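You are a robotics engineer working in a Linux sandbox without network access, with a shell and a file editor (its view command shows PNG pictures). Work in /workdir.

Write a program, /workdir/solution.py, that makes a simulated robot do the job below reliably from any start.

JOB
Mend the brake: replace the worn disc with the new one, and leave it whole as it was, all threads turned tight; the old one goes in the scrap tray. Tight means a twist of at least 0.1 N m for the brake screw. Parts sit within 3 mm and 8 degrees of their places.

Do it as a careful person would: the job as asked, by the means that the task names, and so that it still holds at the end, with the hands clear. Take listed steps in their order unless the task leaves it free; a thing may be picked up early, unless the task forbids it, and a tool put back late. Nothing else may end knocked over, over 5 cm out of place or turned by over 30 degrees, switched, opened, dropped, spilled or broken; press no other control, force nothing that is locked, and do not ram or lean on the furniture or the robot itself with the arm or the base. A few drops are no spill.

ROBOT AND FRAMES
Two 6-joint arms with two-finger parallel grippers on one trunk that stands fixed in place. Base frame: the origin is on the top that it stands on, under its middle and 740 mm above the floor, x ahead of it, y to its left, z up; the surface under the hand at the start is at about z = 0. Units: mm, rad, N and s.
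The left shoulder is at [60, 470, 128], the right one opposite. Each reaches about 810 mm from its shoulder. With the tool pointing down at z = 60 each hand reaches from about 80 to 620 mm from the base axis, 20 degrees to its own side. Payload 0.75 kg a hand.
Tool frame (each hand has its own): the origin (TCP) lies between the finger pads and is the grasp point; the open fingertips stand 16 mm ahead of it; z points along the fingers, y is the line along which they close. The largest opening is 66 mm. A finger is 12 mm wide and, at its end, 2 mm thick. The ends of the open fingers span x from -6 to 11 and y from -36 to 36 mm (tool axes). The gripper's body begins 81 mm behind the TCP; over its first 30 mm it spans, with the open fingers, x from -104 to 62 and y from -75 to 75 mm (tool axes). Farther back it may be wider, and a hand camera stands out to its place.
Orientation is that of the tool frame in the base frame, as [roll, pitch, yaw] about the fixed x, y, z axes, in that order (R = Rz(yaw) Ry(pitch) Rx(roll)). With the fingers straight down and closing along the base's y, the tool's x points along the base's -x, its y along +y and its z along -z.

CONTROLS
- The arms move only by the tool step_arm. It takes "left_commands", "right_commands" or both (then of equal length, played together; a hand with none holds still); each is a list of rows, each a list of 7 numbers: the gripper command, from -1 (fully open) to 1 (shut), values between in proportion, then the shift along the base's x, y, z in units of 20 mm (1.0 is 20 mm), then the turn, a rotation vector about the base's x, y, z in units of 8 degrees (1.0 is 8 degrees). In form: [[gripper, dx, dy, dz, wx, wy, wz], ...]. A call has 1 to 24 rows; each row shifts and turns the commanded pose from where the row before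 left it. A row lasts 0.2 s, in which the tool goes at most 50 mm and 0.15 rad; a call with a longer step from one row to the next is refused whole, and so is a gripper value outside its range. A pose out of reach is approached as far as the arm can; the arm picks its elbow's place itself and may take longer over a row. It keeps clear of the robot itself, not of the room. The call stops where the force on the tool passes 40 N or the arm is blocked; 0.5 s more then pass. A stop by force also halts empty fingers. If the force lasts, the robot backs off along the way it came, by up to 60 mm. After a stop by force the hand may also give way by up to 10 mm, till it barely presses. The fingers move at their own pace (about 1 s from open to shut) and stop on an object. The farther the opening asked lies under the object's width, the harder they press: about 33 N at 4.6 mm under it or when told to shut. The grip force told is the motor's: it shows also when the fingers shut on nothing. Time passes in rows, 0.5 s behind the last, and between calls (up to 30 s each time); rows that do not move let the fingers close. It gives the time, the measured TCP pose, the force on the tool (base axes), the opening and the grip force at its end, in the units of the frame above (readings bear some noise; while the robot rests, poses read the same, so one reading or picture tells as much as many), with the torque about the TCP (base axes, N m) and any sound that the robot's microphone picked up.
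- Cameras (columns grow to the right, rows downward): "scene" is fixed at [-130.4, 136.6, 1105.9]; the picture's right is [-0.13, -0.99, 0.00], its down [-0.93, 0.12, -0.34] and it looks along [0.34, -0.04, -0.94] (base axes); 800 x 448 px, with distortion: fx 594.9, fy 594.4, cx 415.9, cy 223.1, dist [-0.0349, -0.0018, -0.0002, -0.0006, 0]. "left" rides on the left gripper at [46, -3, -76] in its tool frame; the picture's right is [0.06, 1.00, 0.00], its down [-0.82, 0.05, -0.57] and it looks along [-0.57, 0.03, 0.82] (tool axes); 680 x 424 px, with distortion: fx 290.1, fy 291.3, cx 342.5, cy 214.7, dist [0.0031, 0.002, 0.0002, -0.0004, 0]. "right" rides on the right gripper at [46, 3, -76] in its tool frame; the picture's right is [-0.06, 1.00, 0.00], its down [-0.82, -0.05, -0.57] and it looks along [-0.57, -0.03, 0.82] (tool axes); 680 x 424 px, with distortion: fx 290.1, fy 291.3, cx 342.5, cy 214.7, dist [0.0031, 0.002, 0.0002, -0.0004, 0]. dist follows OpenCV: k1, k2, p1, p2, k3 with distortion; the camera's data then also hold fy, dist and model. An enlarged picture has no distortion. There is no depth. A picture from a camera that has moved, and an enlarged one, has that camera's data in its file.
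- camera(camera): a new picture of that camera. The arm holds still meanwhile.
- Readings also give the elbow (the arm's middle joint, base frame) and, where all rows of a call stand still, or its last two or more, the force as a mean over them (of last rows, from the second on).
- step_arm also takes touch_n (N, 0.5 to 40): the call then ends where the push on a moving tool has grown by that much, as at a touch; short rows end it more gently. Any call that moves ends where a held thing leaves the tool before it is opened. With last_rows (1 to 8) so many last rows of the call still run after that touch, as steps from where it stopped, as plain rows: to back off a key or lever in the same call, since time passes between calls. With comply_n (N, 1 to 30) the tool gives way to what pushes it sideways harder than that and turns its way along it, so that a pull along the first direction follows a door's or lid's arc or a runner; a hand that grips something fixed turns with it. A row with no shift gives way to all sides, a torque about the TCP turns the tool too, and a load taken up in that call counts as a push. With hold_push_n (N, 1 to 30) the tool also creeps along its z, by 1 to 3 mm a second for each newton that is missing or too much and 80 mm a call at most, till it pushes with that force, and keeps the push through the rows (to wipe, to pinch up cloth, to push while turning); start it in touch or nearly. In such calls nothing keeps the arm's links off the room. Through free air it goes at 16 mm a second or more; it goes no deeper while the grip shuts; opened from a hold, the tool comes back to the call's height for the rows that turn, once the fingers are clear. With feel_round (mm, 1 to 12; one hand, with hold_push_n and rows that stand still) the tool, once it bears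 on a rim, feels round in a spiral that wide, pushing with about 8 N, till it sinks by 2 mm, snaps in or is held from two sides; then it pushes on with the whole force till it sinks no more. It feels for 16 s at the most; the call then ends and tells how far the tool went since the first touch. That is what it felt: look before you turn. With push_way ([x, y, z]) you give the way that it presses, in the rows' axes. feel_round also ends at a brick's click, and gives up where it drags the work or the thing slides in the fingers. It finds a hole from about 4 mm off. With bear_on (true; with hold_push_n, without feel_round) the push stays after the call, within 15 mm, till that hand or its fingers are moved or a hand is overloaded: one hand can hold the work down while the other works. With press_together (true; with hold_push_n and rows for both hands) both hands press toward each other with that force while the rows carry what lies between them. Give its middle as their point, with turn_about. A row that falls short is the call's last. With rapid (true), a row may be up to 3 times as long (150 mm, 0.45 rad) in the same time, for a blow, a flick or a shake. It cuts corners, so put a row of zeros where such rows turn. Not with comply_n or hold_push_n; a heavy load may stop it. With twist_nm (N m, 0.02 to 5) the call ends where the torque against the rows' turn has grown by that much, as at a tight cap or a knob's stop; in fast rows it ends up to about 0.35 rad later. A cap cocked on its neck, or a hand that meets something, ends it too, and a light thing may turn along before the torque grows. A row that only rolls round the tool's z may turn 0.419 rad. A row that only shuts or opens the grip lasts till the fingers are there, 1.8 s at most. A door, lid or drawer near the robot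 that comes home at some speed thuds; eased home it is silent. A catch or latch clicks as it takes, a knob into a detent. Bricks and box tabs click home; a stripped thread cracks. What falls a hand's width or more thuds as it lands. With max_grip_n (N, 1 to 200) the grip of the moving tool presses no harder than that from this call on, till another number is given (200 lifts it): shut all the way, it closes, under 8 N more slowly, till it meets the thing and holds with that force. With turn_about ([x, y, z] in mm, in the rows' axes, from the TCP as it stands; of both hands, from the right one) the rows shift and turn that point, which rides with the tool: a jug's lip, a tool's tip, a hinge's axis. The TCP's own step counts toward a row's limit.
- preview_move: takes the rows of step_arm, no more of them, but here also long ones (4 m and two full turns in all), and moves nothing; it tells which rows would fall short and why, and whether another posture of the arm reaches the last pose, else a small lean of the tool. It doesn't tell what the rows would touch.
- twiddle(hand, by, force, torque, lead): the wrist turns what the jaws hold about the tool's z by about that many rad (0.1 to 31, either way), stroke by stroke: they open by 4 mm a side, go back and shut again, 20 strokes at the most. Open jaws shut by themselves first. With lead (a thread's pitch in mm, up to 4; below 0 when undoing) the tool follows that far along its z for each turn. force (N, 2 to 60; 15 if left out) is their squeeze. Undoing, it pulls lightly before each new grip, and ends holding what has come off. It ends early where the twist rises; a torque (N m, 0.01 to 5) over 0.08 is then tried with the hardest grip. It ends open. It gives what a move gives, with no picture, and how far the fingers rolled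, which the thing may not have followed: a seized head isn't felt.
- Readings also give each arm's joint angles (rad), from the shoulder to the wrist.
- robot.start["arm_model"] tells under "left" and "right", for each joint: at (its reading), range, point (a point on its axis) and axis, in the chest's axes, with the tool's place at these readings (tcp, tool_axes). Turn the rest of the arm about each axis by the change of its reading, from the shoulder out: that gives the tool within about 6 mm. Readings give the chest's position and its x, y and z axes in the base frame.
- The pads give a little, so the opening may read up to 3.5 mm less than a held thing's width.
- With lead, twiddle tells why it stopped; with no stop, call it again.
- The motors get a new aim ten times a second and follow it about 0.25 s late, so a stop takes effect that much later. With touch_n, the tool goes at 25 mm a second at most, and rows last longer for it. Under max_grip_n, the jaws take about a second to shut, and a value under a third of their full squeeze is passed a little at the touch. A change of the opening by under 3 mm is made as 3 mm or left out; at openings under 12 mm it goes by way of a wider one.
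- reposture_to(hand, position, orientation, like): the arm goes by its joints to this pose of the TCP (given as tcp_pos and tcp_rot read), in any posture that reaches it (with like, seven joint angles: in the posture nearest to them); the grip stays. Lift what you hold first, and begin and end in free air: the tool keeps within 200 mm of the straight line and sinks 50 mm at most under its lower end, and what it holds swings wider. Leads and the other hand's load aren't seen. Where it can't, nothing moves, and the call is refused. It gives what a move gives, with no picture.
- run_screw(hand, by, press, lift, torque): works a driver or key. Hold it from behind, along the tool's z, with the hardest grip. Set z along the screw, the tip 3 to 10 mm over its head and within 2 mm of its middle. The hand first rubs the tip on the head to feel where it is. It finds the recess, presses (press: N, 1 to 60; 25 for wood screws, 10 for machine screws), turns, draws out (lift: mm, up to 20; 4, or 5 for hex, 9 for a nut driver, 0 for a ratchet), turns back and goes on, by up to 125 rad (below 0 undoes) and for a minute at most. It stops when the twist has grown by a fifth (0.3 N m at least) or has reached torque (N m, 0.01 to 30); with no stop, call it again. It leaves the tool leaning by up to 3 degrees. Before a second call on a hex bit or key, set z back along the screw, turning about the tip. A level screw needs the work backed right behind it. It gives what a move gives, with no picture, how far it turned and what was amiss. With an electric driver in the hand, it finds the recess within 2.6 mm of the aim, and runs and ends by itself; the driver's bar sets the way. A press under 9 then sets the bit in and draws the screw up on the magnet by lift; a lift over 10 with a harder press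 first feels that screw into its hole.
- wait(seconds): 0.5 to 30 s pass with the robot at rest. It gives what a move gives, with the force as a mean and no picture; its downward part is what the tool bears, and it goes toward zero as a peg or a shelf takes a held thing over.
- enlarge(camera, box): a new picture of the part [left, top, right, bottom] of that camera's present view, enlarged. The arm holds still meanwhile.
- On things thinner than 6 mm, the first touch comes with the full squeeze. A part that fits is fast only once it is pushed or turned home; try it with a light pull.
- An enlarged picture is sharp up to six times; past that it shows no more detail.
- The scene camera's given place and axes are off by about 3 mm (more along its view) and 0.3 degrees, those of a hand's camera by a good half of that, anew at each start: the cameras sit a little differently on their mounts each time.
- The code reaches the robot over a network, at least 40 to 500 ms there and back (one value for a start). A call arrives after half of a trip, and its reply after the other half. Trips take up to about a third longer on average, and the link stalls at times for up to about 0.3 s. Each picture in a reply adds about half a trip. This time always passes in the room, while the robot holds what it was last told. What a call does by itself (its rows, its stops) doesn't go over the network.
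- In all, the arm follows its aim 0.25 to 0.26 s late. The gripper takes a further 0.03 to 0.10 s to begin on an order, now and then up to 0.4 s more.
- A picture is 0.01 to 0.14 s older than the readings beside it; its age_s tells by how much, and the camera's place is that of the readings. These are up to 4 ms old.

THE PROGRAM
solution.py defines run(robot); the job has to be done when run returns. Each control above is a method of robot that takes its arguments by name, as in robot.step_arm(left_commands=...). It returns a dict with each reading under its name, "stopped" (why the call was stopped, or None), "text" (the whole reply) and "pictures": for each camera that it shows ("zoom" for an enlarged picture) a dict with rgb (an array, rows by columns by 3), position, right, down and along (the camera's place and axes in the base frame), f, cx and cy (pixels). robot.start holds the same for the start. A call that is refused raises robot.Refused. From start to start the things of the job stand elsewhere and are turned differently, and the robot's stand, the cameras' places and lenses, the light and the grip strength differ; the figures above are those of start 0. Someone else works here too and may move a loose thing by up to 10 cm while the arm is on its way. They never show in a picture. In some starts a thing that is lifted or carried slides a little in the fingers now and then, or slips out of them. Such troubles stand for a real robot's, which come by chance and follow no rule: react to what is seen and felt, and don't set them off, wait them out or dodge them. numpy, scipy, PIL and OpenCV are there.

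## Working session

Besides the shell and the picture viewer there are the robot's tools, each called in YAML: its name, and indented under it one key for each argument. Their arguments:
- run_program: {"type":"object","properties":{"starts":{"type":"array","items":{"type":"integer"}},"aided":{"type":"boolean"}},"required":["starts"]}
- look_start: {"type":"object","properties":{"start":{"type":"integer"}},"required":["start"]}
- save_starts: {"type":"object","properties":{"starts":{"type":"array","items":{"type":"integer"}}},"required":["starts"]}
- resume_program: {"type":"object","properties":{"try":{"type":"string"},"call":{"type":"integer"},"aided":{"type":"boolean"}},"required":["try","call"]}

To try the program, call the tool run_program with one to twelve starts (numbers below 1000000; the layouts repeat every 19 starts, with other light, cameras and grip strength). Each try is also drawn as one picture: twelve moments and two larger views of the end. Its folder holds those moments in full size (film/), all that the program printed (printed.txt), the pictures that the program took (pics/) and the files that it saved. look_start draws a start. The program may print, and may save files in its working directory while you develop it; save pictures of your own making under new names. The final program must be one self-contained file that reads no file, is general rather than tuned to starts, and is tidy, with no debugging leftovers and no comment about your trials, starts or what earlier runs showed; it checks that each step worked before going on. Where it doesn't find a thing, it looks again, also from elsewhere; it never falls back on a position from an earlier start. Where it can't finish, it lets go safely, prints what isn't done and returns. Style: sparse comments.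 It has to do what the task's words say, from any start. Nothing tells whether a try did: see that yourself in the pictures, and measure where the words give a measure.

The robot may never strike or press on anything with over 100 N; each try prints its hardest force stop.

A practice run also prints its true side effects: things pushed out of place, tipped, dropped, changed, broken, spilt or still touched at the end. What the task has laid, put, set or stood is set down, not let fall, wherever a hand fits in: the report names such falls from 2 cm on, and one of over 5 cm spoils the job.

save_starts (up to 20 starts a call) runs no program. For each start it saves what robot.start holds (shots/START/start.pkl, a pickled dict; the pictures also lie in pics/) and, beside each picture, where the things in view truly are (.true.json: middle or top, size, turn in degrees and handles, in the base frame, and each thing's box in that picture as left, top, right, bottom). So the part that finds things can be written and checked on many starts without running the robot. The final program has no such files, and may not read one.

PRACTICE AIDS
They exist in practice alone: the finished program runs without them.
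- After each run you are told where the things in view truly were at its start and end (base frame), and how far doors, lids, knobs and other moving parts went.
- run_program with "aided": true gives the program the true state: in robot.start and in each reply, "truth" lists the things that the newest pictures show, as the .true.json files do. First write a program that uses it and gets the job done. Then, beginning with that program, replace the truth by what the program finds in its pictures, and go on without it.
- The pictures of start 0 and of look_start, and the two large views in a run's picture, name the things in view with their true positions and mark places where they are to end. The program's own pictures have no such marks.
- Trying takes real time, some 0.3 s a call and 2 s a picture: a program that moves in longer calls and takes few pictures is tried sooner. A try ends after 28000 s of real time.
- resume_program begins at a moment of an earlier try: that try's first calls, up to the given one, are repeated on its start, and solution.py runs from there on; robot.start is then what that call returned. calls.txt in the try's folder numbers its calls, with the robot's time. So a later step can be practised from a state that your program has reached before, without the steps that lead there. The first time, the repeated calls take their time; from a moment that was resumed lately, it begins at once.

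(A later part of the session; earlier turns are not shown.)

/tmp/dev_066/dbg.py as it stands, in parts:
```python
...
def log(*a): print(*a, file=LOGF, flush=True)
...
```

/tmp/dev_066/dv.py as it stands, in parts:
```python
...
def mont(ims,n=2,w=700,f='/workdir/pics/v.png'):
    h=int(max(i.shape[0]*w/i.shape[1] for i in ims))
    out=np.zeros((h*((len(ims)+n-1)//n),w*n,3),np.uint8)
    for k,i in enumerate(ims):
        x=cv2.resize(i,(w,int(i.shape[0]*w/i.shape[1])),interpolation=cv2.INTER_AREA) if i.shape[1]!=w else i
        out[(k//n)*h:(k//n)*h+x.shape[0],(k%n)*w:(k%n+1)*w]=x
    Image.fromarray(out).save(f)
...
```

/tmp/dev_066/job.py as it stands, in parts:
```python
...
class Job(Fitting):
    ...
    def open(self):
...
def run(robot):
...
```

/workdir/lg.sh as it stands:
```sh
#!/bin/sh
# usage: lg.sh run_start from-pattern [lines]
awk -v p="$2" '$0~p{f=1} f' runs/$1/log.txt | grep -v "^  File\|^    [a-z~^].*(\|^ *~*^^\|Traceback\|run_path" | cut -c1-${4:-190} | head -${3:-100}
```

```bash
cd /workdir; show(){ echo "== $1 $2"; awk -v a=$2 -v b=$3 '$2>=a && $2<=b' runs/$1/moves.txt | sed -E 's/c-q .*bias \[[^]]*\]//' ; }; show 065_start43 418 429; show 065_start45 660 675; show 065_start48 44 51; show 066_start62 400 409;  show 066_start62 446 457; show 066_start62 718 738; show 066_start64 558 566;  show 066_start64 596 611; show 066_start72 85 100
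```

```text
== 065_start43 418
l 418.5  F [-0.3  1.4  1.5] tip [ 16.21 147.22  11.07] w 57.8
l 420.3  F [-0.8   2.31  1.64] tip [ 16.4  147.35  10.96] w 44.5
l 422.1  F [-0.2  0.6 -5.2] tip [ 17.14 148.22  22.98] w 44.5
l 424.0  F [ 0.   0.7 -4.8] tip [ 16.96 147.39  51.5 ] w 44.5
l 426.4  F [-2.7  3.3 -1.5] tip [ 96.29 154.66 139.17] w 44.5
l 427.9  F [-0.2 -0.9  1.5] tip [ 99.92 151.7   40.15] w 2.7
== 065_start45 660
r 663.9  F [-3.1  0.9 -5.1] tip [ 277.21 -446.93  307.96] w 44.8
r 664.9  F [2.4 0.1 0.5] tip [ 276.81 -446.83  308.25] w 44.8
r 665.8  F [-4.   2.  -4.9] tip [ 278.81 -450.46  307.36] w 44.8
r 673.9  F [ 0.5  0.8 -1. ] tip [ 192.33 -314.23  212.98] w 0.0
r 675.0  F [ 0.44  0.77 -0.11] tip [ 192.23 -314.14  213.08] w 9.9
== 065_start48 44
r 45.0  F [ 1.6 -0.4  5.1] tip [ -39.96 -260.92   27.11] w 30.7
r 45.9  F [0.8 0.1 3.6] tip [ -42.53 -260.57   26.26] w 30.8
r 46.8  F [11.9 -6.4 18.2] tip [ -42.96 -260.5    25.04] w 29.5
r 47.9  F [ 4.91 -2.34  8.57] tip [ -45.91 -260.32   23.5 ] w 22.1
r 49.6  F [-1.3 -1.2  2.4] tip [ -47.33 -263.15   49.46] w 0.0
r 50.6  F [ 0.32 -0.16  0.33] tip [ -47.2  -262.93   49.36] w 10.0
== 066_start62 400
l 400.2  F [ 0.  -1.2  3.3] tip [ 17.17 149.43  16.13] w 58.0
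l 401.1  F [-0.7 -0.2  2.9] tip [ 17.95 147.33  12.66] w 58.0
l 402.0  F [ 0.5 -2.7 -3.9] tip [ 17.87 148.99  16.21] w 58.0
l 402.9  F [-0.1 -0.9  2.5] tip [ 18.18 147.87  13.78] w 58.0
l 404.4  F [-0.7 -0.1  3.5] tip [ 17.69 150.13   9.07] w 58.0
l 406.0  F [-0.17  0.89  3.28] tip [ 17.66 150.01   9.21] w 44.6
l 408.1  F [-1.6  2.   0.9] tip [ 17.39 152.26  27.62] w 0.0
== 066_start62 446
l 446.2  F [-0.8  1.3  0.8] tip [ 16.53 150.19  14.7 ] w 57.6
l 447.8  F [-0.6  4.2  6.7] tip [ 16.08 152.51   9.32] w 57.6
l 449.6  F [-0.42  2.94  4.95] tip [ 16.6  151.27   9.13] w 45.0
l 452.1  F [-0.1  0.4 -4.3] tip [ 15.77 153.38  48.31] w 45.0
l 454.5  F [-3.2  4.7 -1.2] tip [ 98.8  136.75 135.29] w 45.0
l 456.0  F [ 0.4 -0.6  2. ] tip [ 99.42 133.29  31.41] w 0.0
== 066_start62 718
r 718.5  F [ 0.7  2.2 -3. ] tip [ 203.49 -230.02    7.47] w 61.9
r 720.0  F [-1.8 -2.1  5.4] tip [ 202.36 -231.39    1.44] w 61.6
r 721.6  F [-2.23 -2.26  4.66] tip [ 202.88 -231.17    1.46] w 49.3
r 724.1  F [-1.   0.8 -8.6] tip [ 203.5  -232.17   40.31] w 49.3
r 730.0  F [-2.8 -7.3 -4.6] tip [ 207.94 -102.23  138.72] w 49.0
r 730.8  F [-3.  -6.4 -4.4] tip [ 206.65 -101.34  136.12] w 49.0
r 732.9  F [-1.9 -8.2 -3.3] tip [165.08 -43.09 135.57] w 49.0
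r 733.8  F [ 1.4  5.1 -0.5] tip [168.36 -41.71 122.86] w 49.0
r 734.6  F [-0.8 -2.2 -4.1] tip [166.09 -41.88 122.48] w 49.0
r 736.0  F [-0.6 -4.  -2. ] tip [167.31 -39.74 114.61] w 49.0
r 736.9  F [-1.9 -3.  -3.6] tip [165.99 -42.04 113.47] w 49.0
r 737.8  F [-1.9 -3.5 -5.4] tip [166.09 -41.38 114.37] w 49.0
== 066_start64 558
r 559.2  F [ 0.3  2.6 -4.2] tip [138.95  16.97  82.07] w 44.5
r 560.7  F [ 1.7  6.8 -2. ] tip [139.17  18.    85.95] w 44.5
r 562.2  F [ 1.3  4.7 -2.7] tip [139.49  18.14  88.61] w 44.5
r 564.8  F [-0.5 -0.5 -0.8] tip [138.67  16.3  113.64] w 0.0
r 565.9  F [-0.08 -0.66 -0.5 ] tip [138.77  16.31 113.64] w 10.1
== 066_start64 596
r 597.3  F [-1.05 -2.78  3.04] tip [139.77  17.33  76.51] w 44.9
r 598.8  F [ 0.9  4.2 -3.6] tip [139.32  16.89  77.56] w 44.9
r 600.3  F [ 0.9  4.7 -2.9] tip [139.74  17.45  78.85] w 44.9
r 601.8  F [-0.6  1.7 -3.2] tip [139.51  16.6   79.36] w 44.9
r 603.5  F [ 1.3  4.9 -2.3] tip [140.41  18.16  84.93] w 44.9
r 605.0  F [ 1.2  5.9 -2.3] tip [140.3   18.21  86.07] w 44.9
r 607.2  F [ 0.4  1.2 -3.7] tip [140.16  15.13 111.51] w 44.9
r 610.4  F [1.  0.3 0.3] tip [136.34 -91.61 169.42] w 0.0
== 066_start72 85
r 86.5  F [ 1.3 -0.3  2.9] tip [  18.11 -256.32   25.09] w 33.0
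r 87.6  F [-0.3 -1.8  1.5] tip [  16.88 -258.37   22.85] w 33.0
r 88.7  F [-0.1 -4.5  5.5] tip [  14.75 -258.83   18.  ] w 32.8
r 89.8  F [-0.4  2.7 -2.9] tip [  14.52 -256.56   21.89] w 33.0
r 90.9  F [-0.1 -2.   0.6] tip [  14.46 -259.     18.26] w 33.0
r 92.0  F [-0.34 -1.51  1.73] tip [  14.24 -258.99   18.16] w 27.2
r 93.3  F [ 1.4  5.  -1.8] tip [  14.72 -256.68   20.06] w 27.0
r 94.5  F [ 1.33  4.46 -0.56] tip [  14.72 -256.65   20.25] w 25.4
r 96.5  F [ 0.5  0.  -5.4] tip [  14.23 -258.3    61.84] w 25.4
r 99.3  F [-0.6  1.  -0.1] tip [  19.3  -248.44  158.05] w 0.0
```

```bash
cd /workdir; ./lg.sh 066_start62 "saved step2" 75 170
```

```text
saved step2 at 221 t 366.4
plan new disc 3.37 left lean 40 cam [ 0.75  0.16 -0.65] [ 22.52 140.53   5.21]
plan new disc 3.37 left lean 40 cam [ 0.75  0.16 -0.65] [ 22.52 140.53   5.21]
plan new disc 3.26 left lean 36 cam [-0.75 -0.31  0.59] [100. 134.   8.]
plan new disc 3.26 left lean 36 cam [-0.75 -0.31  0.59] [100. 134.   8.]
  fit new disc 0.98 145 [ 17.09 149.09  10.2 ] [-5.43  8.56  4.98] [-1.05 -0.3   0.16]
  fit new disc 1.00 248 [ 16.89 149.56  11.52] [-0.2   0.47  1.33] [ 0.   -0.15 -0.13]
take new disc [-0.09 -0.29  1.02] [-0.17  0.12  0.32] [-0.7 -0.1  3.5] 404.4
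   gripped 44.6 [-0.06 -0.16  0.88] [-0.31 -0.22  0.03] [-0.17  0.89  3.28]
   lifted [0. 0. 0.] [0. 0. 0.] [-0.17  0.89  3.28]
TROUBLE laying the driver down the new disc slipped out of the hand 408.1
  fit motor 0.87 389 [162.56 -39.28  93.39] [ 2.   -2.15  3.39] [  0.09   0.07 161.34]
  fit new disc 0.96 112 [ 20.38 144.11   7.25] [ 4.31 -4.21 -2.75] [ 0.17  0.58 -8.38]
plan new disc 3.37 left lean 40 cam [ 0.74  0.18 -0.65] [ 20.38 144.11   7.25]
plan new disc 3.37 left lean 40 cam [ 0.74  0.18 -0.65] [ 20.38 144.11   7.25]
plan new disc 3.02 left lean 36 cam [-0.78 -0.19  0.59] [100. 134.   8.]
plan new disc 3.02 left lean 36 cam [-0.78 -0.19  0.59] [100. 134.   8.]
  fit new disc 0.98 132 [ 15.98 150.98   9.85] [-4.4   6.86  2.6 ] [ 0.31 -1.25 -0.82]
  fit new disc 1.00 230 [ 16.03 151.15  11.26] [0.04 0.18 1.41] [-0.11 -0.04  0.38]
take new disc [ 0.68 -1.19  0.51] [-0.78 -0.05  0.97] [-0.6  4.2  6.7] 447.8
   gripped 45.0 [0.17 0.06 0.7 ] [-0.77 -0.17  0.74] [-0.42  2.94  4.95]
   lifted [0. 0. 0.] [0. 0. 0.] [-0.42  2.94  4.95]
  fit new disc 1.00 225 [ 14.95 153.21  50.28] [-0.26 -0.05 -0.16] [0.3  0.12 0.01]
TROUBLE laying the driver down the new disc slipped out of the hand 456.0
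  fit motor 0.85 381 [162.91 -39.74  92.98] [ 2.32 -2.59  2.98] [  0.07   0.05 161.27]
  fit new disc 0.98 109 [105.21 125.48   5.26] [ 6.37 -6.13 -4.74] [ 0.41  0.31 82.81]
plan new disc 0.33 left lean 16 cam [-0.96 -0.1   0.28] [105.21 125.48   5.26]
  driver 0.99 69 5 [  4.13   0.12 130.44   4.13  -0.36  15.94] roll 1 w 22.3 476.5
    held [  4.83   0.15 131.     4.01  -0.36  16.5 ] roll -12
  driver 0.97 68 1 [-116.09   -1.7    74.71   -1.64   -0.82   71.36] roll 2 w 49.0 483.5
  driver 0.96 74 1 [-115.29    0.04   37.13   -0.79    0.08   37.02] roll -0 w 38.9 486.1
  gripping [ 0.88 -0.66 -0.76] [ 0.66 -0.31  0.02] [ 3.  -4.1  0.3]
  driver 0.96 133 1 [-115.5    -0.4     7.24   -1.02   -0.17    8.87] roll -2 w 25.6 491.6
  laid [-0.66  1.04  1.49] [ 0.15  0.04 -0.41] [ 0.5 -0.9  1.3]
  driver 0.96 120 1 [-117.42   -0.11   50.85   -2.93    1.04   52.22] roll 9 w 34.6 520.3
saved step3 at 312 t 528.1
plan cover 0.64 right lean 4 cam [-0.31 -0.95  0.  ] [165.34 -43.37  88.  ]
plan cover 0.64 right lean 4 cam [-0.31 -0.95  0.  ] [ 206. -234.    8.]
plan cover 0.64 right lean 4 cam [-0.31 -0.95  0.  ] [ 206. -234.    8.]
  fit motor 0.72 480 [165.8  -43.3   90.53] [0.46 0.07 0.53] [-0.03 -0.06 -0.29]
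  fit motor 0.73 592 [165.25 -43.64  90.13] [-0.09 -0.27  0.13] [-0.03 -0.07 -0.1 ]
  fit motor 0.73 595 [165.25 -43.69  90.26] [-0.1  -0.32  0.26] [-0.06 -0.36 -0.06]
take cover [-0.44 -0.32 -0.6 ] [ 0.35 -0.06 -0.2 ] [ 0.  -0.1  2.1] 551.8
   gripped 49.7 [0.45 0.39 0.42] [ 0.76 -0.12 -0.42] [-1.64 -3.74  1.69]
       lower [-0.14 -0.57  4.76] [ 3.1  8.2 -5.1] L 444 step 4.5 borne -1.9
       lower [ 0.03 -0.57  0.73] [ 1.8  2.6 -5.9] L 444 step 4.5 borne -1.1
       lower [-0.11 -0.7  -4.4 ] [ 2.3  5.2 -6.3] L 444 step 4.5 borne -0.7
   lifted [ -0.11  -0.7  -13.4 ] [-1.6   0.46  0.06] [ 2.3  5.2 -6.3]
  fit cover 0.81 196 [164.56 -45.49 124.57] [ 0.2  -1.32 -0.2 ] [-0.01 -0.41 -0.42]
       lower [  1.72   0.2  -32.23] [-2.8 -2.5 -2.2] L 284 step 3.7 borne -1.6
       lower [  1.98   1.56 -28.44] [-1.8 -1.9  1.4] L 284 step 3.7 borne 2.0
       lower [  2.01   1.72 -27.37] [-1.4 -3.6  6.1] L 284 step 3.7 borne 6.7
       lower [  1.94   2.11 -25.43] [-1.5 -4.4  5.7] L 284 step 3.7 borne 6.3
       lower [  1.89   2.1  -24.18] [-0.9 -2.3  7.5] L 284 step 3.7 borne 8.1
       lower [  1.88   2.13 -24.17] [-1.5 -4.1 13.3] L 284 step 3.7 borne 13.9
   down [1.88 2.13 0.83] [-1.5 -4.1 13.3]
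  fit cover 0.86 189 [ 204.45 -234.9     2.54] [ 0.25  1.08 -4.63] [ 2.47 -1.19 -0.7 ]
plan worn disc 0.04 right lean 4 cam [-0.53  0.85  0.07] [165.34 -43.37  80.  ]
  fit motor 0.66 323 [165.07 -44.16  89.11] [-0.27 -0.79 -0.89] [-0.16  1.58  0.1 ]
disc shows 43.0 109.0
saved step4 at 346 t 586.8
plan worn disc 0.33 right lean 16 cam [-0.04  0.96  0.28] [  50.34 -295.62    8.  ]
  fit motor 0.70 425 [164.97 -41.34  88.79] [-0.38  2.03 -1.21] [ 0.09 -1.02  0.1 ]
  fit motor 0.75 551 [166.05 -43.55  90.05] [ 0.71 -0.17  0.05] [ 0.04 -0.01 -0.2 ]
take worn disc [-1.17  0.77  0.06] [0.82 0.42 0.13] [ 0.8 -3.2  5.6] 603.9
   gripped 44.6 [0.2  0.17 0.16] [0.71 0.25 0.08] [-0.31 -1.72  5.31]
       lower [-0.68 -0.31  3.88] [ 2.2  4.1 -3.2] L 440 step 4.5 borne 0.0
       lower [0.18 0.91 0.68] [ 0.6  1.1 -4.6] L 440 step 4.5 borne 1.4
       lower [ 0.03 -1.84 -4.44] [ 1.2  5.4 -2.2] L 440 step 4.5 borne -1.0
   lifted [  0.03  -1.84 -13.44] [-1.67  0.49  0.02] [ 1.2  5.4 -2.2]
  fit worn disc 1.00 245 [164.12 -45.44 116.42] [-0.26  0.14 -0.18] [0.01 0.79 0.39]
  fit worn disc 0.97 123 [  50.08 -293.7   118.54] [ 0.16 -0.06 -0.19] [-0.05 -0.44  0.04]
  fit tray 0.96 228 [  49.41 -293.6    27.19] [-0.82  2.19  2.19] [-0.57 -0.07  0.14]
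       lower [  2.29   2.33 -33.61] [ 1.  -3.2 -0.2] L 170 step 3.0 borne -6.0
       lower [  3.54   4.5  -28.7 ] [ 0.1 -2.1  2.1] L 170 step 3.0 borne -3.7
```

```bash
cd /workdir; ls runs/066_start62/film runs/066_start64/film | head -40; ls runs/066_start64/pics | tail -30; ls runs/065_start43/pics | tail -12; ls runs/065_start45/pics | tail -12; cat dev/dv.py dev/mont.py
```

```text
runs/066_start62/film:
00_0s.png
01_41s.png
02_99s.png
03_210s.png
04_337s.png
05_466s.png
06_609s.png
07_752s.png
08_879s.png
09_1097s.png
10_1354s.png
11_1474s.png

runs/066_start64/film:
00_0s.png
01_33s.png
02_73s.png
03_111s.png
04_159s.png
05_232s.png
06_295s.png
07_411s.png
08_565s.png
09_621s.png
10_673s.png
11_726s.png
442_scene.json
442_scene.png
443_zoom.json
443_zoom.png
444_scene.json
444_scene.png
445_zoom.json
445_zoom.png
446_zoom.json
446_zoom.png
447_zoom.json
447_zoom.png
448_zoom.json
448_zoom.png
452_left.json
452_left.png
453_zoom.json
453_zoom.png
454_zoom.json
454_zoom.png
455_zoom.json
455_zoom.png
456_zoom.json
456_zoom.png
457_zoom.json
457_zoom.png
464_right.json
464_right.png
465_zoom.json
465_zoom.png
456_right.json
456_right.png
482_scene.json
482_scene.png
483_zoom.json
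483_zoom.png
484_scene.json
484_scene.png
485_zoom.json
485_zoom.png
488_right.json
488_right.png
427_zoom.json
427_zoom.png
430_right.json
430_right.png
455_scene.json
455_scene.png
456_zoom.json
456_zoom.png
457_scene.json
457_scene.png
458_zoom.json
458_zoom.png
import sys,json,glob,pickle,os
sys.path.insert(0,'/workdir/dev')
import numpy as np, cv2
from PIL import Image
np.set_printoptions(precision=2,suppress=True,linewidth=170)
def loadpic(f):
    f=f.replace('.png','').replace('.json','')
    d=json.load(open(f+'.json')); d['rgb']=np.array(Image.open(f+'.png').convert('RGB')); return d
def draw(V,view,items,scale=1):
    im=cv2.resize(view.rgb,None,fx=scale,fy=scale,interpolation=cv2.INTER_CUBIC)
    cols=[(255,0,0),(255,0,255),(0,255,255),(255,255,0),(0,0,255)]
    for j,(T,body) in enumerate(items):
        X,uv,n,o=V.edge_points(view,T,body,[x for k,x in enumerate(items) if k!=j],gap=4)
        for u in ((uv+.5)*scale-.5).round().astype(int): im[u[1],u[0]]=cols[j%5]; im[u[1],min(u[0]+1,im.shape[1]-1)]=cols[j%5]
    return im
def mont(ims,n=2,w=700,f='/workdir/pics/v.png'):
    h=int(max(i.shape[0]*w/i.shape[1] for i in ims))
    out=np.zeros((h*((len(ims)+n-1)//n),w*n,3),np.uint8)
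    for k,i in enumerate(ims):
        x=cv2.resize(i,(w,int(i.shape[0]*w/i.shape[1])),interpolation=cv2.INTER_AREA) if i.shape[1]!=w else i
        out[(k//n)*h:(k//n)*h+x.shape[0],(k%n)*w:(k%n+1)*w]=x
    Image.fromarray(out).save(f)
def fitdims(V,mk,d,keys,sets,reach=3,iters=4,verbose=True):
    """sets: list of [views, T]; joint fit of dims and poses by finite differences on matched edges"""
    from scipy.optimize import least_squares
    for it in range(iters):
        body=mk(d); data=[]
        for S in sets:
            S[1],s,c=V.fit_pose(S[0],body,S[1],(10,10,10,4,4,5),(reach,),pivot=(0,0,90))
            rows,r,J,w=V.fit_pose.last
            cols=[]
            for k in keys:
                d2=dict(d);d2[k]+=0.1;b2=mk(d2);col=[]
                for view,C,X,found,normal,trust,owner in rows:
                    Tc=V.inv(C)@S[1];uv=view.project(V.apply(Tc,X));dd=np.zeros(len(X))
                    for i in np.unique(owner):
                        if body[i].points.shape==b2[i].points.shape and np.allclose(body[i].points,b2[i].points): continue
                        def sd(piece):
                            L=view.project(V.apply(Tc,piece.outline(Tc))).astype(np.float32)
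                            return np.array([cv2.pointPolygonTest(L,(float(a),float(b)),True) for a,b in uv[owner==i]]),L.mean(0)
                        a,c0=sd(body[i]);b,_=sd(b2[i])
                        dd[owner==i]=(b-a)/0.1*np.sign(((uv[owner==i]-c0)*normal[owner==i]).sum(1))
                    col.append(dd)
                cols.append(np.concatenate(col))
            data.append((J,np.array(cols).T,r,w,s))
        H=np.eye(len(keys))*0.5;g=np.zeros(len(keys))
        for J,K,r,w,s in data:
            A=np.linalg.inv(J.T@(J*w[:,None])+np.eye(6)*1e-3);B=J.T@(K*w[:,None])
            H+=K.T@(K*w[:,None])-B.T@A@B;g+=K.T@(w*r)-B.T@A@(J.T@(w*r))
        dl=np.linalg.solve(H,g)
        for k,x in zip(keys,dl): d[k]=d[k]+x
    if verbose: print(' '.join(f"{k}={d[k]:.2f}±{e:.2f}" for k,e in zip(keys,np.sqrt(np.diag(np.linalg.inv(H))))),np.array([x[4] for x in data]))
def bundle(V,mk,d,sets,reaches=(8,5,3,2),free=(0,1,2,3,4,5),sd=None):
    """d: dict of dims; sets: list of [view, C, T, others]; joint least squares on distances to the projected outlines"""
    from scipy.optimize import least_squares
    keys=list(d); x0=np.array([d[k] for k in keys],float); free=list(free)
    for reach in reaches:
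        body=mk(d); data=[]
        for v,C,T,others in sets:
            X,uv,n,o=V.edge_points(v,V.inv(C)@T,body,[(V.inv(C)@To,b) for To,b in others]); off,st=V.nearest_edges(v,uv,n,reach)
            k=st>3; data.append((uv[k]+off[k,None]*n[k],n[k],o[k]))
        def poses(x):
            out=[]
            for j,S in enumerate(sets):
                e=np.zeros(6); e[free]=x[len(keys)+j*len(free):][:len(free)]; out.append(S[2]@V.pose(e[:3],V.rot(e[3:]/100)))
            return out
        def res(x):
            b=mk(dict(zip(keys,x))); r=[(x[:len(keys)]-x0)/np.array([(sd or {}).get(k,3) for k in keys]),x[len(keys):]/10]
            for (v,C,_,_),T,(p,n,o) in zip(sets,poses(x),data):
                Tc=V.inv(C)@T; rr=np.zeros(len(p))
                for i in np.unique(o):
                    L=v.project(V.apply(Tc,b[i].outline(Tc))); q=p[o==i][:,None]; e=np.diff(L,axis=0)
                    t=np.clip(((q-L[:-1])*e).sum(2)/((e*e).sum(1)+1e-9),0,1); df=q-L[:-1]-t[...,None]*e
                    k=(df**2).sum(2).argmin(1); rr[o==i]=(df[np.arange(len(k)),k]*n[o==i]).sum(1)
                r.append(rr)
            return np.concatenate(r)
        o=least_squares(res,np.r_[[d[k] for k in keys],np.zeros(len(sets)*len(free))],loss='cauchy',f_scale=max(.5,reach/4),diff_step=None,max_nfev=12)
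        for S,T in zip(sets,poses(o.x)): S[2]=T
        d.update(zip(keys,o.x))
    cov=np.sqrt(np.diag(np.linalg.inv(o.jac.T@o.jac)))*0.6
    print(' '.join(f"{k}={d[k]:.2f}±{e:.2f}" for k,e in zip(keys,cov)),'share %.2f'%(np.abs(o.fun)<1).mean())
import sys,glob
from PIL import Image,ImageDraw
fs=[]
for a in sys.argv[2:]: fs+=sorted(glob.glob(a))
n=int(sys.argv[1]); w=1500//n if n>1 else 1200; 
ims=[Image.open(f).convert('RGB') for f in fs]
h=int(w*424/680)
im=Image.new('RGB',(w*n,h*((len(fs)+n-1)//n)))
for i,(f,x) in enumerate(zip(fs,ims)):
    s=min(w/x.width,h/x.height)
    x=x.resize((int(x.width*s),int(x.height*s)),Image.LANCZOS);ImageDraw.Draw(x).text((3,3),f.split('/')[-1],fill=(255,255,0))
    im.paste(x,((i%n)*w,(i//n)*h))
im.save('/workdir/pics/v.png')
```

View /workdir/runs/066_start67/film.png

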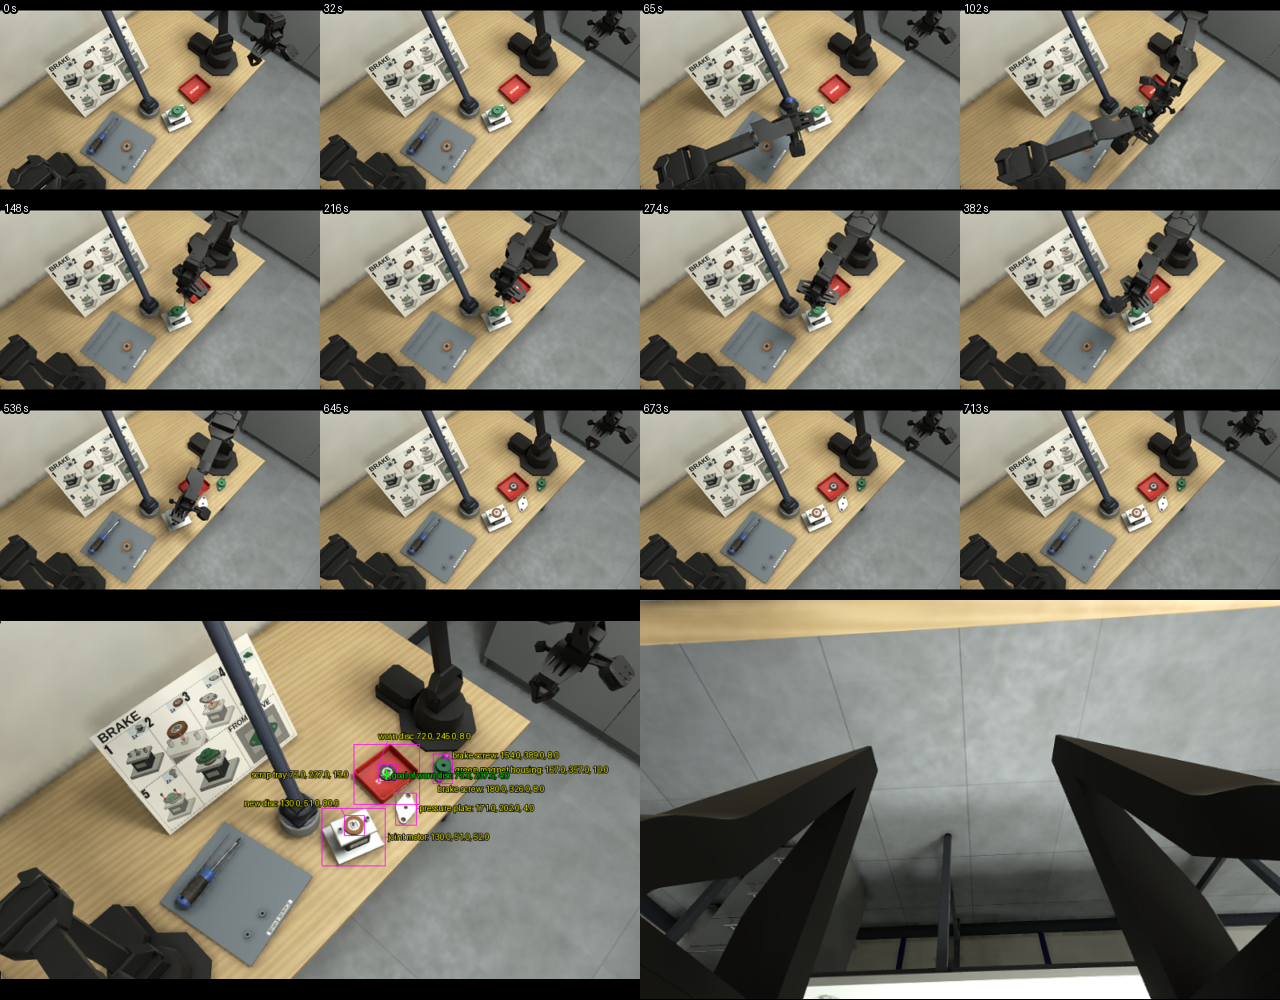

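```bash
cd /workdir; cat > /tmp/pick.py <<'E'
import re,glob,os
def last_pic(run,step):
    m=re.search(r'saved %s at (\d+)'%step,open(run+'/log.txt').read())
    if not m: return None
    fs=[f for f in sorted(glob.glob(run+'/pics/*_zoom.png'),key=lambda f:int(os.path.basename(f).split('_')[0])) if int(os.path.basename(f).split('_')[0])<=int(m.group(1))]
    return fs[-1]
if __name__=='__main__':
    for r in sorted(glob.glob('/workdir/runs/06[56]_start*')): print(r[-11:],[ (last_pic(r,s) or '')[-12:] for s in('step4','step7')])
E
python /tmp/pick.py; ./lg.sh 066_start62 "saved step6" 32 170; head -c 700 runs/066_start62/pics/$(ls runs/066_start62/pics | grep zoom.json | head -1); ls runs/066_start62/pics | head
```

```text
065_start38 ['336_zoom.png', '']
065_start39 ['', '']
065_start41 ['227_zoom.png', '430_zoom.png']
065_start42 ['342_zoom.png', '']
065_start43 ['298_zoom.png', '']
065_start45 ['261_zoom.png', '']
065_start46 ['309_zoom.png', '499_zoom.png']
065_start48 ['', '']
065_start52 ['247_zoom.png', '']
065_start54 ['', '']
065_start55 ['271_zoom.png', '435_zoom.png']
065_start56 ['', '']
066_start57 ['302_zoom.png', '496_zoom.png']
066_start58 ['281_zoom.png', '437_zoom.png']
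066_start59 ['218_zoom.png', '425_zoom.png']
066_start61 ['', '']
066_start62 ['317_zoom.png', '517_zoom.png']
066_start63 ['244_zoom.png', '421_zoom.png']
066_start64 ['277_zoom.png', '']
066_start67 ['254_zoom.png', '']
066_start71 ['291_zoom.png', '']
066_start72 ['', '']
066_start73 ['289_zoom.png', '477_zoom.png']
066_start75 ['', '']
saved step6 at 430 t 693.8
plan cover 0.64 right lean 12 cam [ 0.93 -0.29  0.21] [165.34 -43.37  88.  ]
plan cover 0.64 right lean 12 cam [ 0.93 -0.29  0.21] [165.34 -43.37  88.  ]
  fit cover 0.78 145 [ 204.73 -233.91    3.3 ] [0.27 0.98 0.75] [ 0.18 -0.04 -0.15]
  fit cover 0.82 189 [ 204.85 -233.3     4.01] [0.13 0.62 0.71] [-0.19  0.35  0.12]
take cover [ 0.14 -1.17  0.47] [ 0.18 -0.41 -0.01] [-1.8 -2.1  5.4] 720.0
   gripped 49.3 [-0.38 -1.4   0.44] [ 0.21 -0.3  -0.12] [-2.23 -2.26  4.66]
   lifted [0. 0. 0.] [0. 0. 0.] [-2.23 -2.26  4.66]
  fit cover 0.81 196 [ 206.25 -232.78   42.87] [0.78 1.5  0.01] [ 0.04 -0.22 -1.03]
  fit cover 0.82 196 [ 205.3  -103.72  132.62] [-0.11  0.15 -6.07] [-0.7  -0.36 -1.74]
  fit motor 0.68 126 [166.02 -45.02  96.17] [ 0.67 -1.65  6.17] [-0.52  1.4   0.31]
  fit cover 0.90 274 [164.93 -44.3  119.02] [ 0.05 -0.04  0.08] [0.41 0.16 0.11]
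  fit motor 0.43 89 [165.16 -42.9   89.99] [-0.18  0.47 -0.01] [-0.02  0.01 -0.16]
  fit motor 0.60 119 [163.95 -41.81  86.12] [-1.39  1.56 -3.88] [ 0.46 -0.81 -0.09]
  fit cover 0.91 274 [165.04 -43.37 111.01] [ 0.   -0.01 -0.  ] [ 0.03 -0.04 -0.02]
  fit motor 0.58 137 [165.47 -43.36  90.01] [0.13 0.01 0.01] [-0.03 -0.02 -0.03]
  fit motor 0.59 138 [165.54 -43.35  90.11] [0.2  0.02 0.11] [-0.08 -0.05 -0.04]
  fit motor 0.61 141 [165.35 -43.43  89.19] [ 0.01 -0.05 -0.81] [-0.1  -0.05 -0.07]
hover [  0.34  -0.07 -23.82] [-0.28  0.22 -0.09] 738.6 [ -5.02 -26.56 -17.75   1.97  11.35  -1.18]
       lower [-0.1  -1.04 -3.75] [-1.1 -2.7 -1. ] L 439 step 4.5 borne 1.0
       lower [-0.05 -0.56 -1.17] [-1.2 -2.2 -1.3] L 439 step 4.5 borne 0.7
       lower [-0.01 -0.49  1.91] [-1.2 -1.4 -0.6] L 439 step 4.5 borne 1.4
  fit cover 0.92 281 [165.34 -42.8  102.57] [ 0.    0.03 -0.03] [ 0.    0.04 -0.01]
  fit motor 0.62 166 [165.32 -43.1   90.04] [-0.02  0.28  0.04] [ 0.02 -0.01 -0.05]
  fit motor 0.61 165 [165.43 -42.97  90.92] [0.09 0.4  0.92] [ 0.15 -0.02  0.02]
   sunk [  0.06  -0.11 -13.65] [ 0.6  -0.01 -0.04] [-1.2 -1.4 -0.6]
  fit cover 0.95 288 [165.26 -43.22 101.69] [-0.02 -0.01  0.04] [-0.04 -0.04  0.  ]
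  fit motor 0.62 169 [165.31 -43.37  90.02] [-0.04  0.    0.02] [ 0.   -0.01 -0.01]
  fit motor 0.62 168 [165.31 -43.36  90.07] [-0.03  0.01  0.07] [ 0.01 -0.01  0.  ]
  fit cover 0.94 287 [165.49 -42.6   98.  ] [-0.    0.02 -0.06] [-0.02  0.02 -0.02]
  fit motor 0.65 177 [165.27 -43.44  90.05] [-0.07 -0.06  0.05] [-0.02  0.04  0.01]
  fit motor 0.63 184 [165.1  -43.41  90.13] [-0.24 -0.04  0.13] [0.45 0.1  0.06]
{"position": [-560.2, 917.9, 927.2], "right": [-0.7714, -0.6364, 0.0], "down": [-0.3473, 0.421, -0.8379], "along": [0.5333, -0.6463, -0.5458], "f": 2794.6, "cx": 305.2, "cy": 76.1, "age_s": 0.051}000_left.json
000_left.png
000_right.json
000_right.png
000_scene.json
000_scene.png
003_scene.json
003_scene.png
004_zoom.json
004_zoom.png
```

```bash
cd /workdir; ls runs/066_start62/pics | grep png | tr '\n' ' '; echo; ls runs/066_start67/pics | grep png | tr '\n' ' '; echo;  ls runs/066_start61/pics | grep png | tr '\n' ' '; echo; sed -n 340,348p runs/066_start62/calls.txt | cut -c1-150; ./lg.sh 066_start67 "saved step3" 32 170
```

```text
000_left.png 000_right.png 000_scene.png 003_scene.png 004_zoom.png 008_zoom.png 015_zoom.png 019_scene.png 020_zoom.png 021_scene.png 022_zoom.png 023_zoom.png 024_zoom.png 028_left.png 029_left.png 031_left.png 038_left.png 043_left.png 048_right.png 051_right.png 054_right.png 058_right.png 068_right.png 074_zoom.png 075_right.png 077_zoom.png 082_zoom.png 094_zoom.png 103_zoom.png 112_zoom.png 124_zoom.png 133_zoom.png 137_zoom.png 138_right.png 140_zoom.png 154_zoom.png 170_zoom.png 171_right.png 173_zoom.png 184_zoom.png 196_zoom.png 204_zoom.png 212_zoom.png 220_zoom.png 224_zoom.png 225_right.png 227_zoom.png 237_zoom.png 246_zoom.png 263_left.png 268_zoom.png 270_zoom.png 285_scene.png 286_zoom.png 287_scene.png 288_zoom.png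 292_left.png 296_zoom.png 298_zoom.png 306_zoom.png 314_scene.png 315_zoom.png 316_scene.png 317_zoom.png 321_right.png 324_left.png 327_left.png 339_left.png 349_left.png 356_right.png 359_zoom.png 361_zoom.png 372_zoom.png 385_zoom.png 388_zoom.png 392_zoom.png 394_zoom.png 406_zoom.png 409_right.png 419_zoom.png 425_zoom.png 427_zoom.png 436_zoom.png 439_zoom.png 443_zoom.png 445_zoom.png 456_zoom.png 459_zoom.png 463_zoom.png 468_zoom.png 475_zoom.png 482_zoom.png 485_zoom.png 494_zoom.png 497_zoom.png 501_zoom.png 506_zoom.png 510_zoom.png 511_zoom.png 513_zoom.png 517_zoom.png 526_zoom.png 530_zoom.png 532_zoom.png 538_zoom.png 541_zoom.png 546_scene.png 547_zoom.png 548_scene.png 551_zoom.png 553_zoom.png 559_zoom.png 562_zoom.png 563_zoom.png 568_zoom.png 573_left.png 574_left.png 576_left.png 584_left.png 588_left.png 592_right.png 595_right.png 598_right.png 604_right.png 615_right.png 618_zoom.png 619_right.png 621_zoom.png 633_zoom.png 642_zoom.png 651_zoom.png 652_right.png 654_zoom.png 660_zoom.png 669_zoom.png 676_zoom.png 685_zoom.png 716_zoom.png 719_scene.png 720_zoom.png 721_scene.png 725_zoom.png 726_right.png 728_zoom.png 743_zoom.png 746_zoom.png 749_zoom.png 750_right.png 752_zoom.png 760_zoom.png 767_zoom.png 778_zoom.png 779_right.png 781_zoom.png 786_zoom.png 797_zoom.png 798_right.png 800_zoom.png 813_zoom.png 821_zoom.png 829_zoom.png 836_zoom.png 843_zoom.png 857_zoom.png 858_right.png 860_zoom.png 878_zoom.png 881_zoom.png 886_zoom.png 887_right.png 889_zoom.png 901_zoom.png 909_zoom.png 914_zoom.png 915_right.png 917_zoom.png 926_zoom.png 929_zoom.png 930_right.png 932_zoom.png 942_zoom.png 954_zoom.png 964_zoom.png 968_right.png 971_left.png 973_left.png 988_scene.png 989_zoom.png 990_scene.png 994_right.png 997_left.png 999_left.png 
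000_left.png 000_right.png 000_scene.png 003_scene.png 004_zoom.png 008_zoom.png 015_zoom.png 019_scene.png 020_zoom.png 021_scene.png 022_zoom.png 023_zoom.png 024_zoom.png 028_right.png 029_right.png 033_right.png 045_right.png 050_right.png 055_left.png 059_left.png 064_left.png 070_left.png 084_left.png 088_zoom.png 089_left.png 091_zoom.png 105_zoom.png 115_zoom.png 123_zoom.png 132_zoom.png 143_zoom.png 147_zoom.png 148_left.png 150_zoom.png 159_zoom.png 171_zoom.png 172_left.png 174_zoom.png 182_zoom.png 189_zoom.png 202_zoom.png 208_zoom.png 218_zoom.png 222_zoom.png 223_left.png 225_zoom.png 234_zoom.png 245_zoom.png 254_zoom.png 267_left.png 271_right.png 274_right.png 288_right.png 301_right.png 309_left.png 313_zoom.png 316_zoom.png 325_zoom.png 338_zoom.png 341_zoom.png 344_zoom.png 346_zoom.png 358_zoom.png 361_left.png 373_zoom.png 378_zoom.png 380_zoom.png 390_zoom.png 394_zoom.png 397_zoom.png 401_zoom.png 410_zoom.png 412_zoom.png 416_zoom.png 419_zoom.png 427_zoom.png 433_scene.png 434_zoom.png 435_scene.png 436_zoom.png 439_zoom.png 444_scene.png 445_zoom.png 446_scene.png 447_zoom.png 450_zoom.png 455_scene.png 456_zoom.png 457_scene.png 458_zoom.png 461_zoom.png 
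000_left.png 000_right.png 000_scene.png 003_scene.png 004_zoom.png 008_zoom.png 015_zoom.png 019_scene.png 020_zoom.png 021_scene.png 022_zoom.png 023_zoom.png 024_zoom.png 025_zoom.png 030_left.png 031_zoom.png 035_left.png 036_left.png 038_left.png 045_left.png 050_left.png 055_right.png 059_right.png 062_right.png 067_right.png 078_right.png 085_zoom.png 086_right.png 088_zoom.png 101_zoom.png 110_zoom.png 117_zoom.png 126_zoom.png 135_zoom.png 139_zoom.png 140_right.png 142_zoom.png 151_zoom.png 162_zoom.png 178_zoom.png 179_right.png 181_zoom.png 194_zoom.png 203_zoom.png 212_zoom.png 222_zoom.png 233_zoom.png 236_zoom.png 237_right.png 239_zoom.png 248_zoom.png 258_zoom.png 268_zoom.png 279_zoom.png 297_left.png 300_zoom.png 302_zoom.png 309_zoom.png 320_zoom.png 328_right.png 331_left.png 335_left.png 349_left.png 357_left.png 365_left.png 369_zoom.png 371_zoom.png 384_zoom.png 395_zoom.png 399_zoom.png 402_left.png 406_zoom.png 408_zoom.png 422_scene.png 423_zoom.png 424_scene.png 425_zoom.png 429_left.png 433_zoom.png 435_zoom.png 447_scene.png 448_zoom.png 449_scene.png 450_zoom.png 454_left.png 458_zoom.png 460_zoom.png 472_scene.png 473_zoom.png 474_scene.png 475_zoom.png 479_left.png 486_zoom.png 488_zoom.png 
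340 577.2 s step_arm
341 578.3 s step_arm
342 580.0 s step_arm
343 580.1 s enlarge
344 585.9 s step_arm
345 586.8 s step_arm
346 587.0 s enlarge
347 593.1 s step_arm
348 594.8 s step_arm
saved step3 at 265 t 459.4
plan cover 0.51 left lean 20 cam [-0.35 -0.87  0.34] [132.21  47.4   88.  ]
plan cover 0.58 left lean 16 cam [-0.56 -0.78  0.28] [178. 344.   8.]
plan cover 0.58 left lean 16 cam [-0.56 -0.78  0.28] [178. 344.   8.]
  fit motor 0.81 507 [133.03  47.9   90.3 ] [0.82 0.51 0.3 ] [-0.07 -0.17 -0.13]
  fit motor 0.84 724 [132.07  47.44  90.19] [-0.15  0.04  0.19] [0.04 0.07 0.05]
take cover [ 0.    0.42 -0.97] [-0.26 -0.48  0.31] [-0.1 -0.9  2.2] 488.5
   gripped 49.3 [ 0.32  0.61 -0.76] [-0.27 -0.6   0.23] [-0.21  0.55  3.62]
       lower [-0.12  0.44  4.19] [ 1.6 -3.7 -5.9] L 423 step 4.5 borne -1.2
       lower [ 0.17  0.67 -0.63] [ 1.7 -4.8 -5.7] L 423 step 4.5 borne -1.4
   lifted [ 0.17  0.67 -9.63] [ 1.21 -0.01 -0.08] [ 1.7 -4.8 -5.7]
  fit cover 0.95 229 [131.46  47.5  126.43] [ 0.09 -0.08  0.27] [ 0.4   0.71 -0.02]
       lower [  2.03  -3.07 -35.42] [-1.6  2.6 -0.2] L 170 step 3.0 borne -2.2
       lower [  3.77  -5.37 -31.45] [-0.9  1.6 -1.3] L 170 step 3.0 borne -3.3
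       lower [  5.15  -7.63 -27.91] [-2.   0.9 -0.8] L 170 step 3.0 borne -2.8
       lower [  6.88  -9.58 -24.57] [-2.4  0.9 -1.1] L 170 step 3.0 borne -3.1
       lower [  8.27 -11.29 -21.54] [-1.9  1.   3.5] L 170 step 3.0 borne 1.5
       lower [  8.18 -11.21 -21.64] [-4.1  0.3 17.6] L 170 step 3.0 borne 15.6
   down [  8.18 -11.21   3.36] [-4.1  0.3 17.6]
  fit cover 1.00 178 [169.67 353.23  -4.48] [-0.44 -1.56 -9.09] [ 1.26 -7.23 -0.71]
plan worn disc 0.18 left lean 12 cam [-0.93 -0.31  0.21] [132.21  47.4   80.  ]
  fit motor 0.76 334 [131.81  46.78  89.24] [-0.4  -0.62 -0.76] [ 0.12  0.18 -0.19]
disc shows 58.5 128.5
saved step4 at 299 t 522.7
plan worn disc 0.18 left lean 12 cam [-0.93 -0.31  0.21] [ 88.52 233.17   8.  ]
  fit motor 0.85 544 [132.06  47.17  89.98] [-0.15 -0.23 -0.02] [-0.14  0.15  0.1 ]
  fit motor 0.89 576 [132.52  47.72  90.29] [0.31 0.32 0.29] [-0.07 -0.06  0.  ]
take worn disc [0.67 1.24 1.74] [-0.38 -0.81 -0.58] [-2.9  4.8  5.6] 534.6
   gripped 44.8 [0.57 0.9  1.75] [-0.51 -0.79 -0.44] [-1.05  3.39  6.43]
       lower [ 0.07 -0.1   8.8 ] [ 1.4 -5.3 -1.2] L 423 step 4.5 borne -2.1
       lower [ 0.24 -0.22  6.37] [ 1.6 -4.6 -2.4] L 423 step 7.5 borne -0.9
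       lower [ 0.34 -0.52  5.97] [ 0.7 -1.1 -2.5] L 423 step 4.5 borne -0.8
```

```bash
cd /workdir; cat > /tmp/pick.py <<'E'
import re,glob,os
def pics(run):
    calls=[(int(l.split()[0]),float(l.split()[1])) for l in open(run+'/calls.txt') if l.split()[-1] in('enlarge','camera')]
    fs=sorted((f for f in glob.glob(run+'/pics/*.png') if not os.path.basename(f).startswith('000')),key=lambda f:int(os.path.basename(f).split('_')[0]))
    assert len(calls)==len(fs),(run,len(calls),len(fs))
    return [(c,t,f) for (c,t),f in zip(calls,fs)]
def last_pic(run,step):
    m=re.search(r'saved %s at (\d+)'%step,open(run+'/log.txt').read())
    if not m: return None
    return [f for c,t,f in pics(run) if c<=int(m.group(1))][-1]
if __name__=='__main__':
    for r in sorted(glob.glob('/workdir/runs/06[56]_start*')): print(r[-11:],[ (last_pic(r,s) or '')[-12:] for s in('step4','step7')])
E
python /tmp/pick.py; python - <<'E'
import sys; sys.path.insert(0,'/tmp')
from pick import *
import subprocess
fs=[last_pic('/workdir/runs/'+r,'step7') for r in '066_start57 066_start58 066_start59 066_start62 066_start63 066_start73'.split()]
subprocess.run(['python','/workdir/dev/mont.py','3']+fs)
E
```

```text
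065_start38 ['423_zoom.png', '']
065_start39 ['', '']
065_start41 ['322_zoom.png', '478_zoom.png']
065_start42 ['419_zoom.png', '']
065_start43 ['374_zoom.png', '']
065_start45 ['343_zoom.png', '']
065_start46 ['376_zoom.png', '551_zoom.png']
065_start48 ['', '']
065_start52 ['330_zoom.png', '']
065_start54 ['', '']
065_start55 ['350_zoom.png', '488_zoom.png']
065_start56 ['', '']
066_start57 ['392_zoom.png', '548_zoom.png']
066_start58 ['353_zoom.png', '486_zoom.png']
066_start59 ['309_zoom.png', '474_zoom.png']
066_start61 ['', '']
066_start62 ['388_zoom.png', '568_zoom.png']
066_start63 ['320_zoom.png', '472_zoom.png']
066_start64 ['356_zoom.png', '']
066_start67 ['341_zoom.png', '']
066_start71 ['376_zoom.png', '']
066_start72 ['', '']
066_start73 ['372_zoom.png', '530_zoom.png']
066_start75 ['', '']
```

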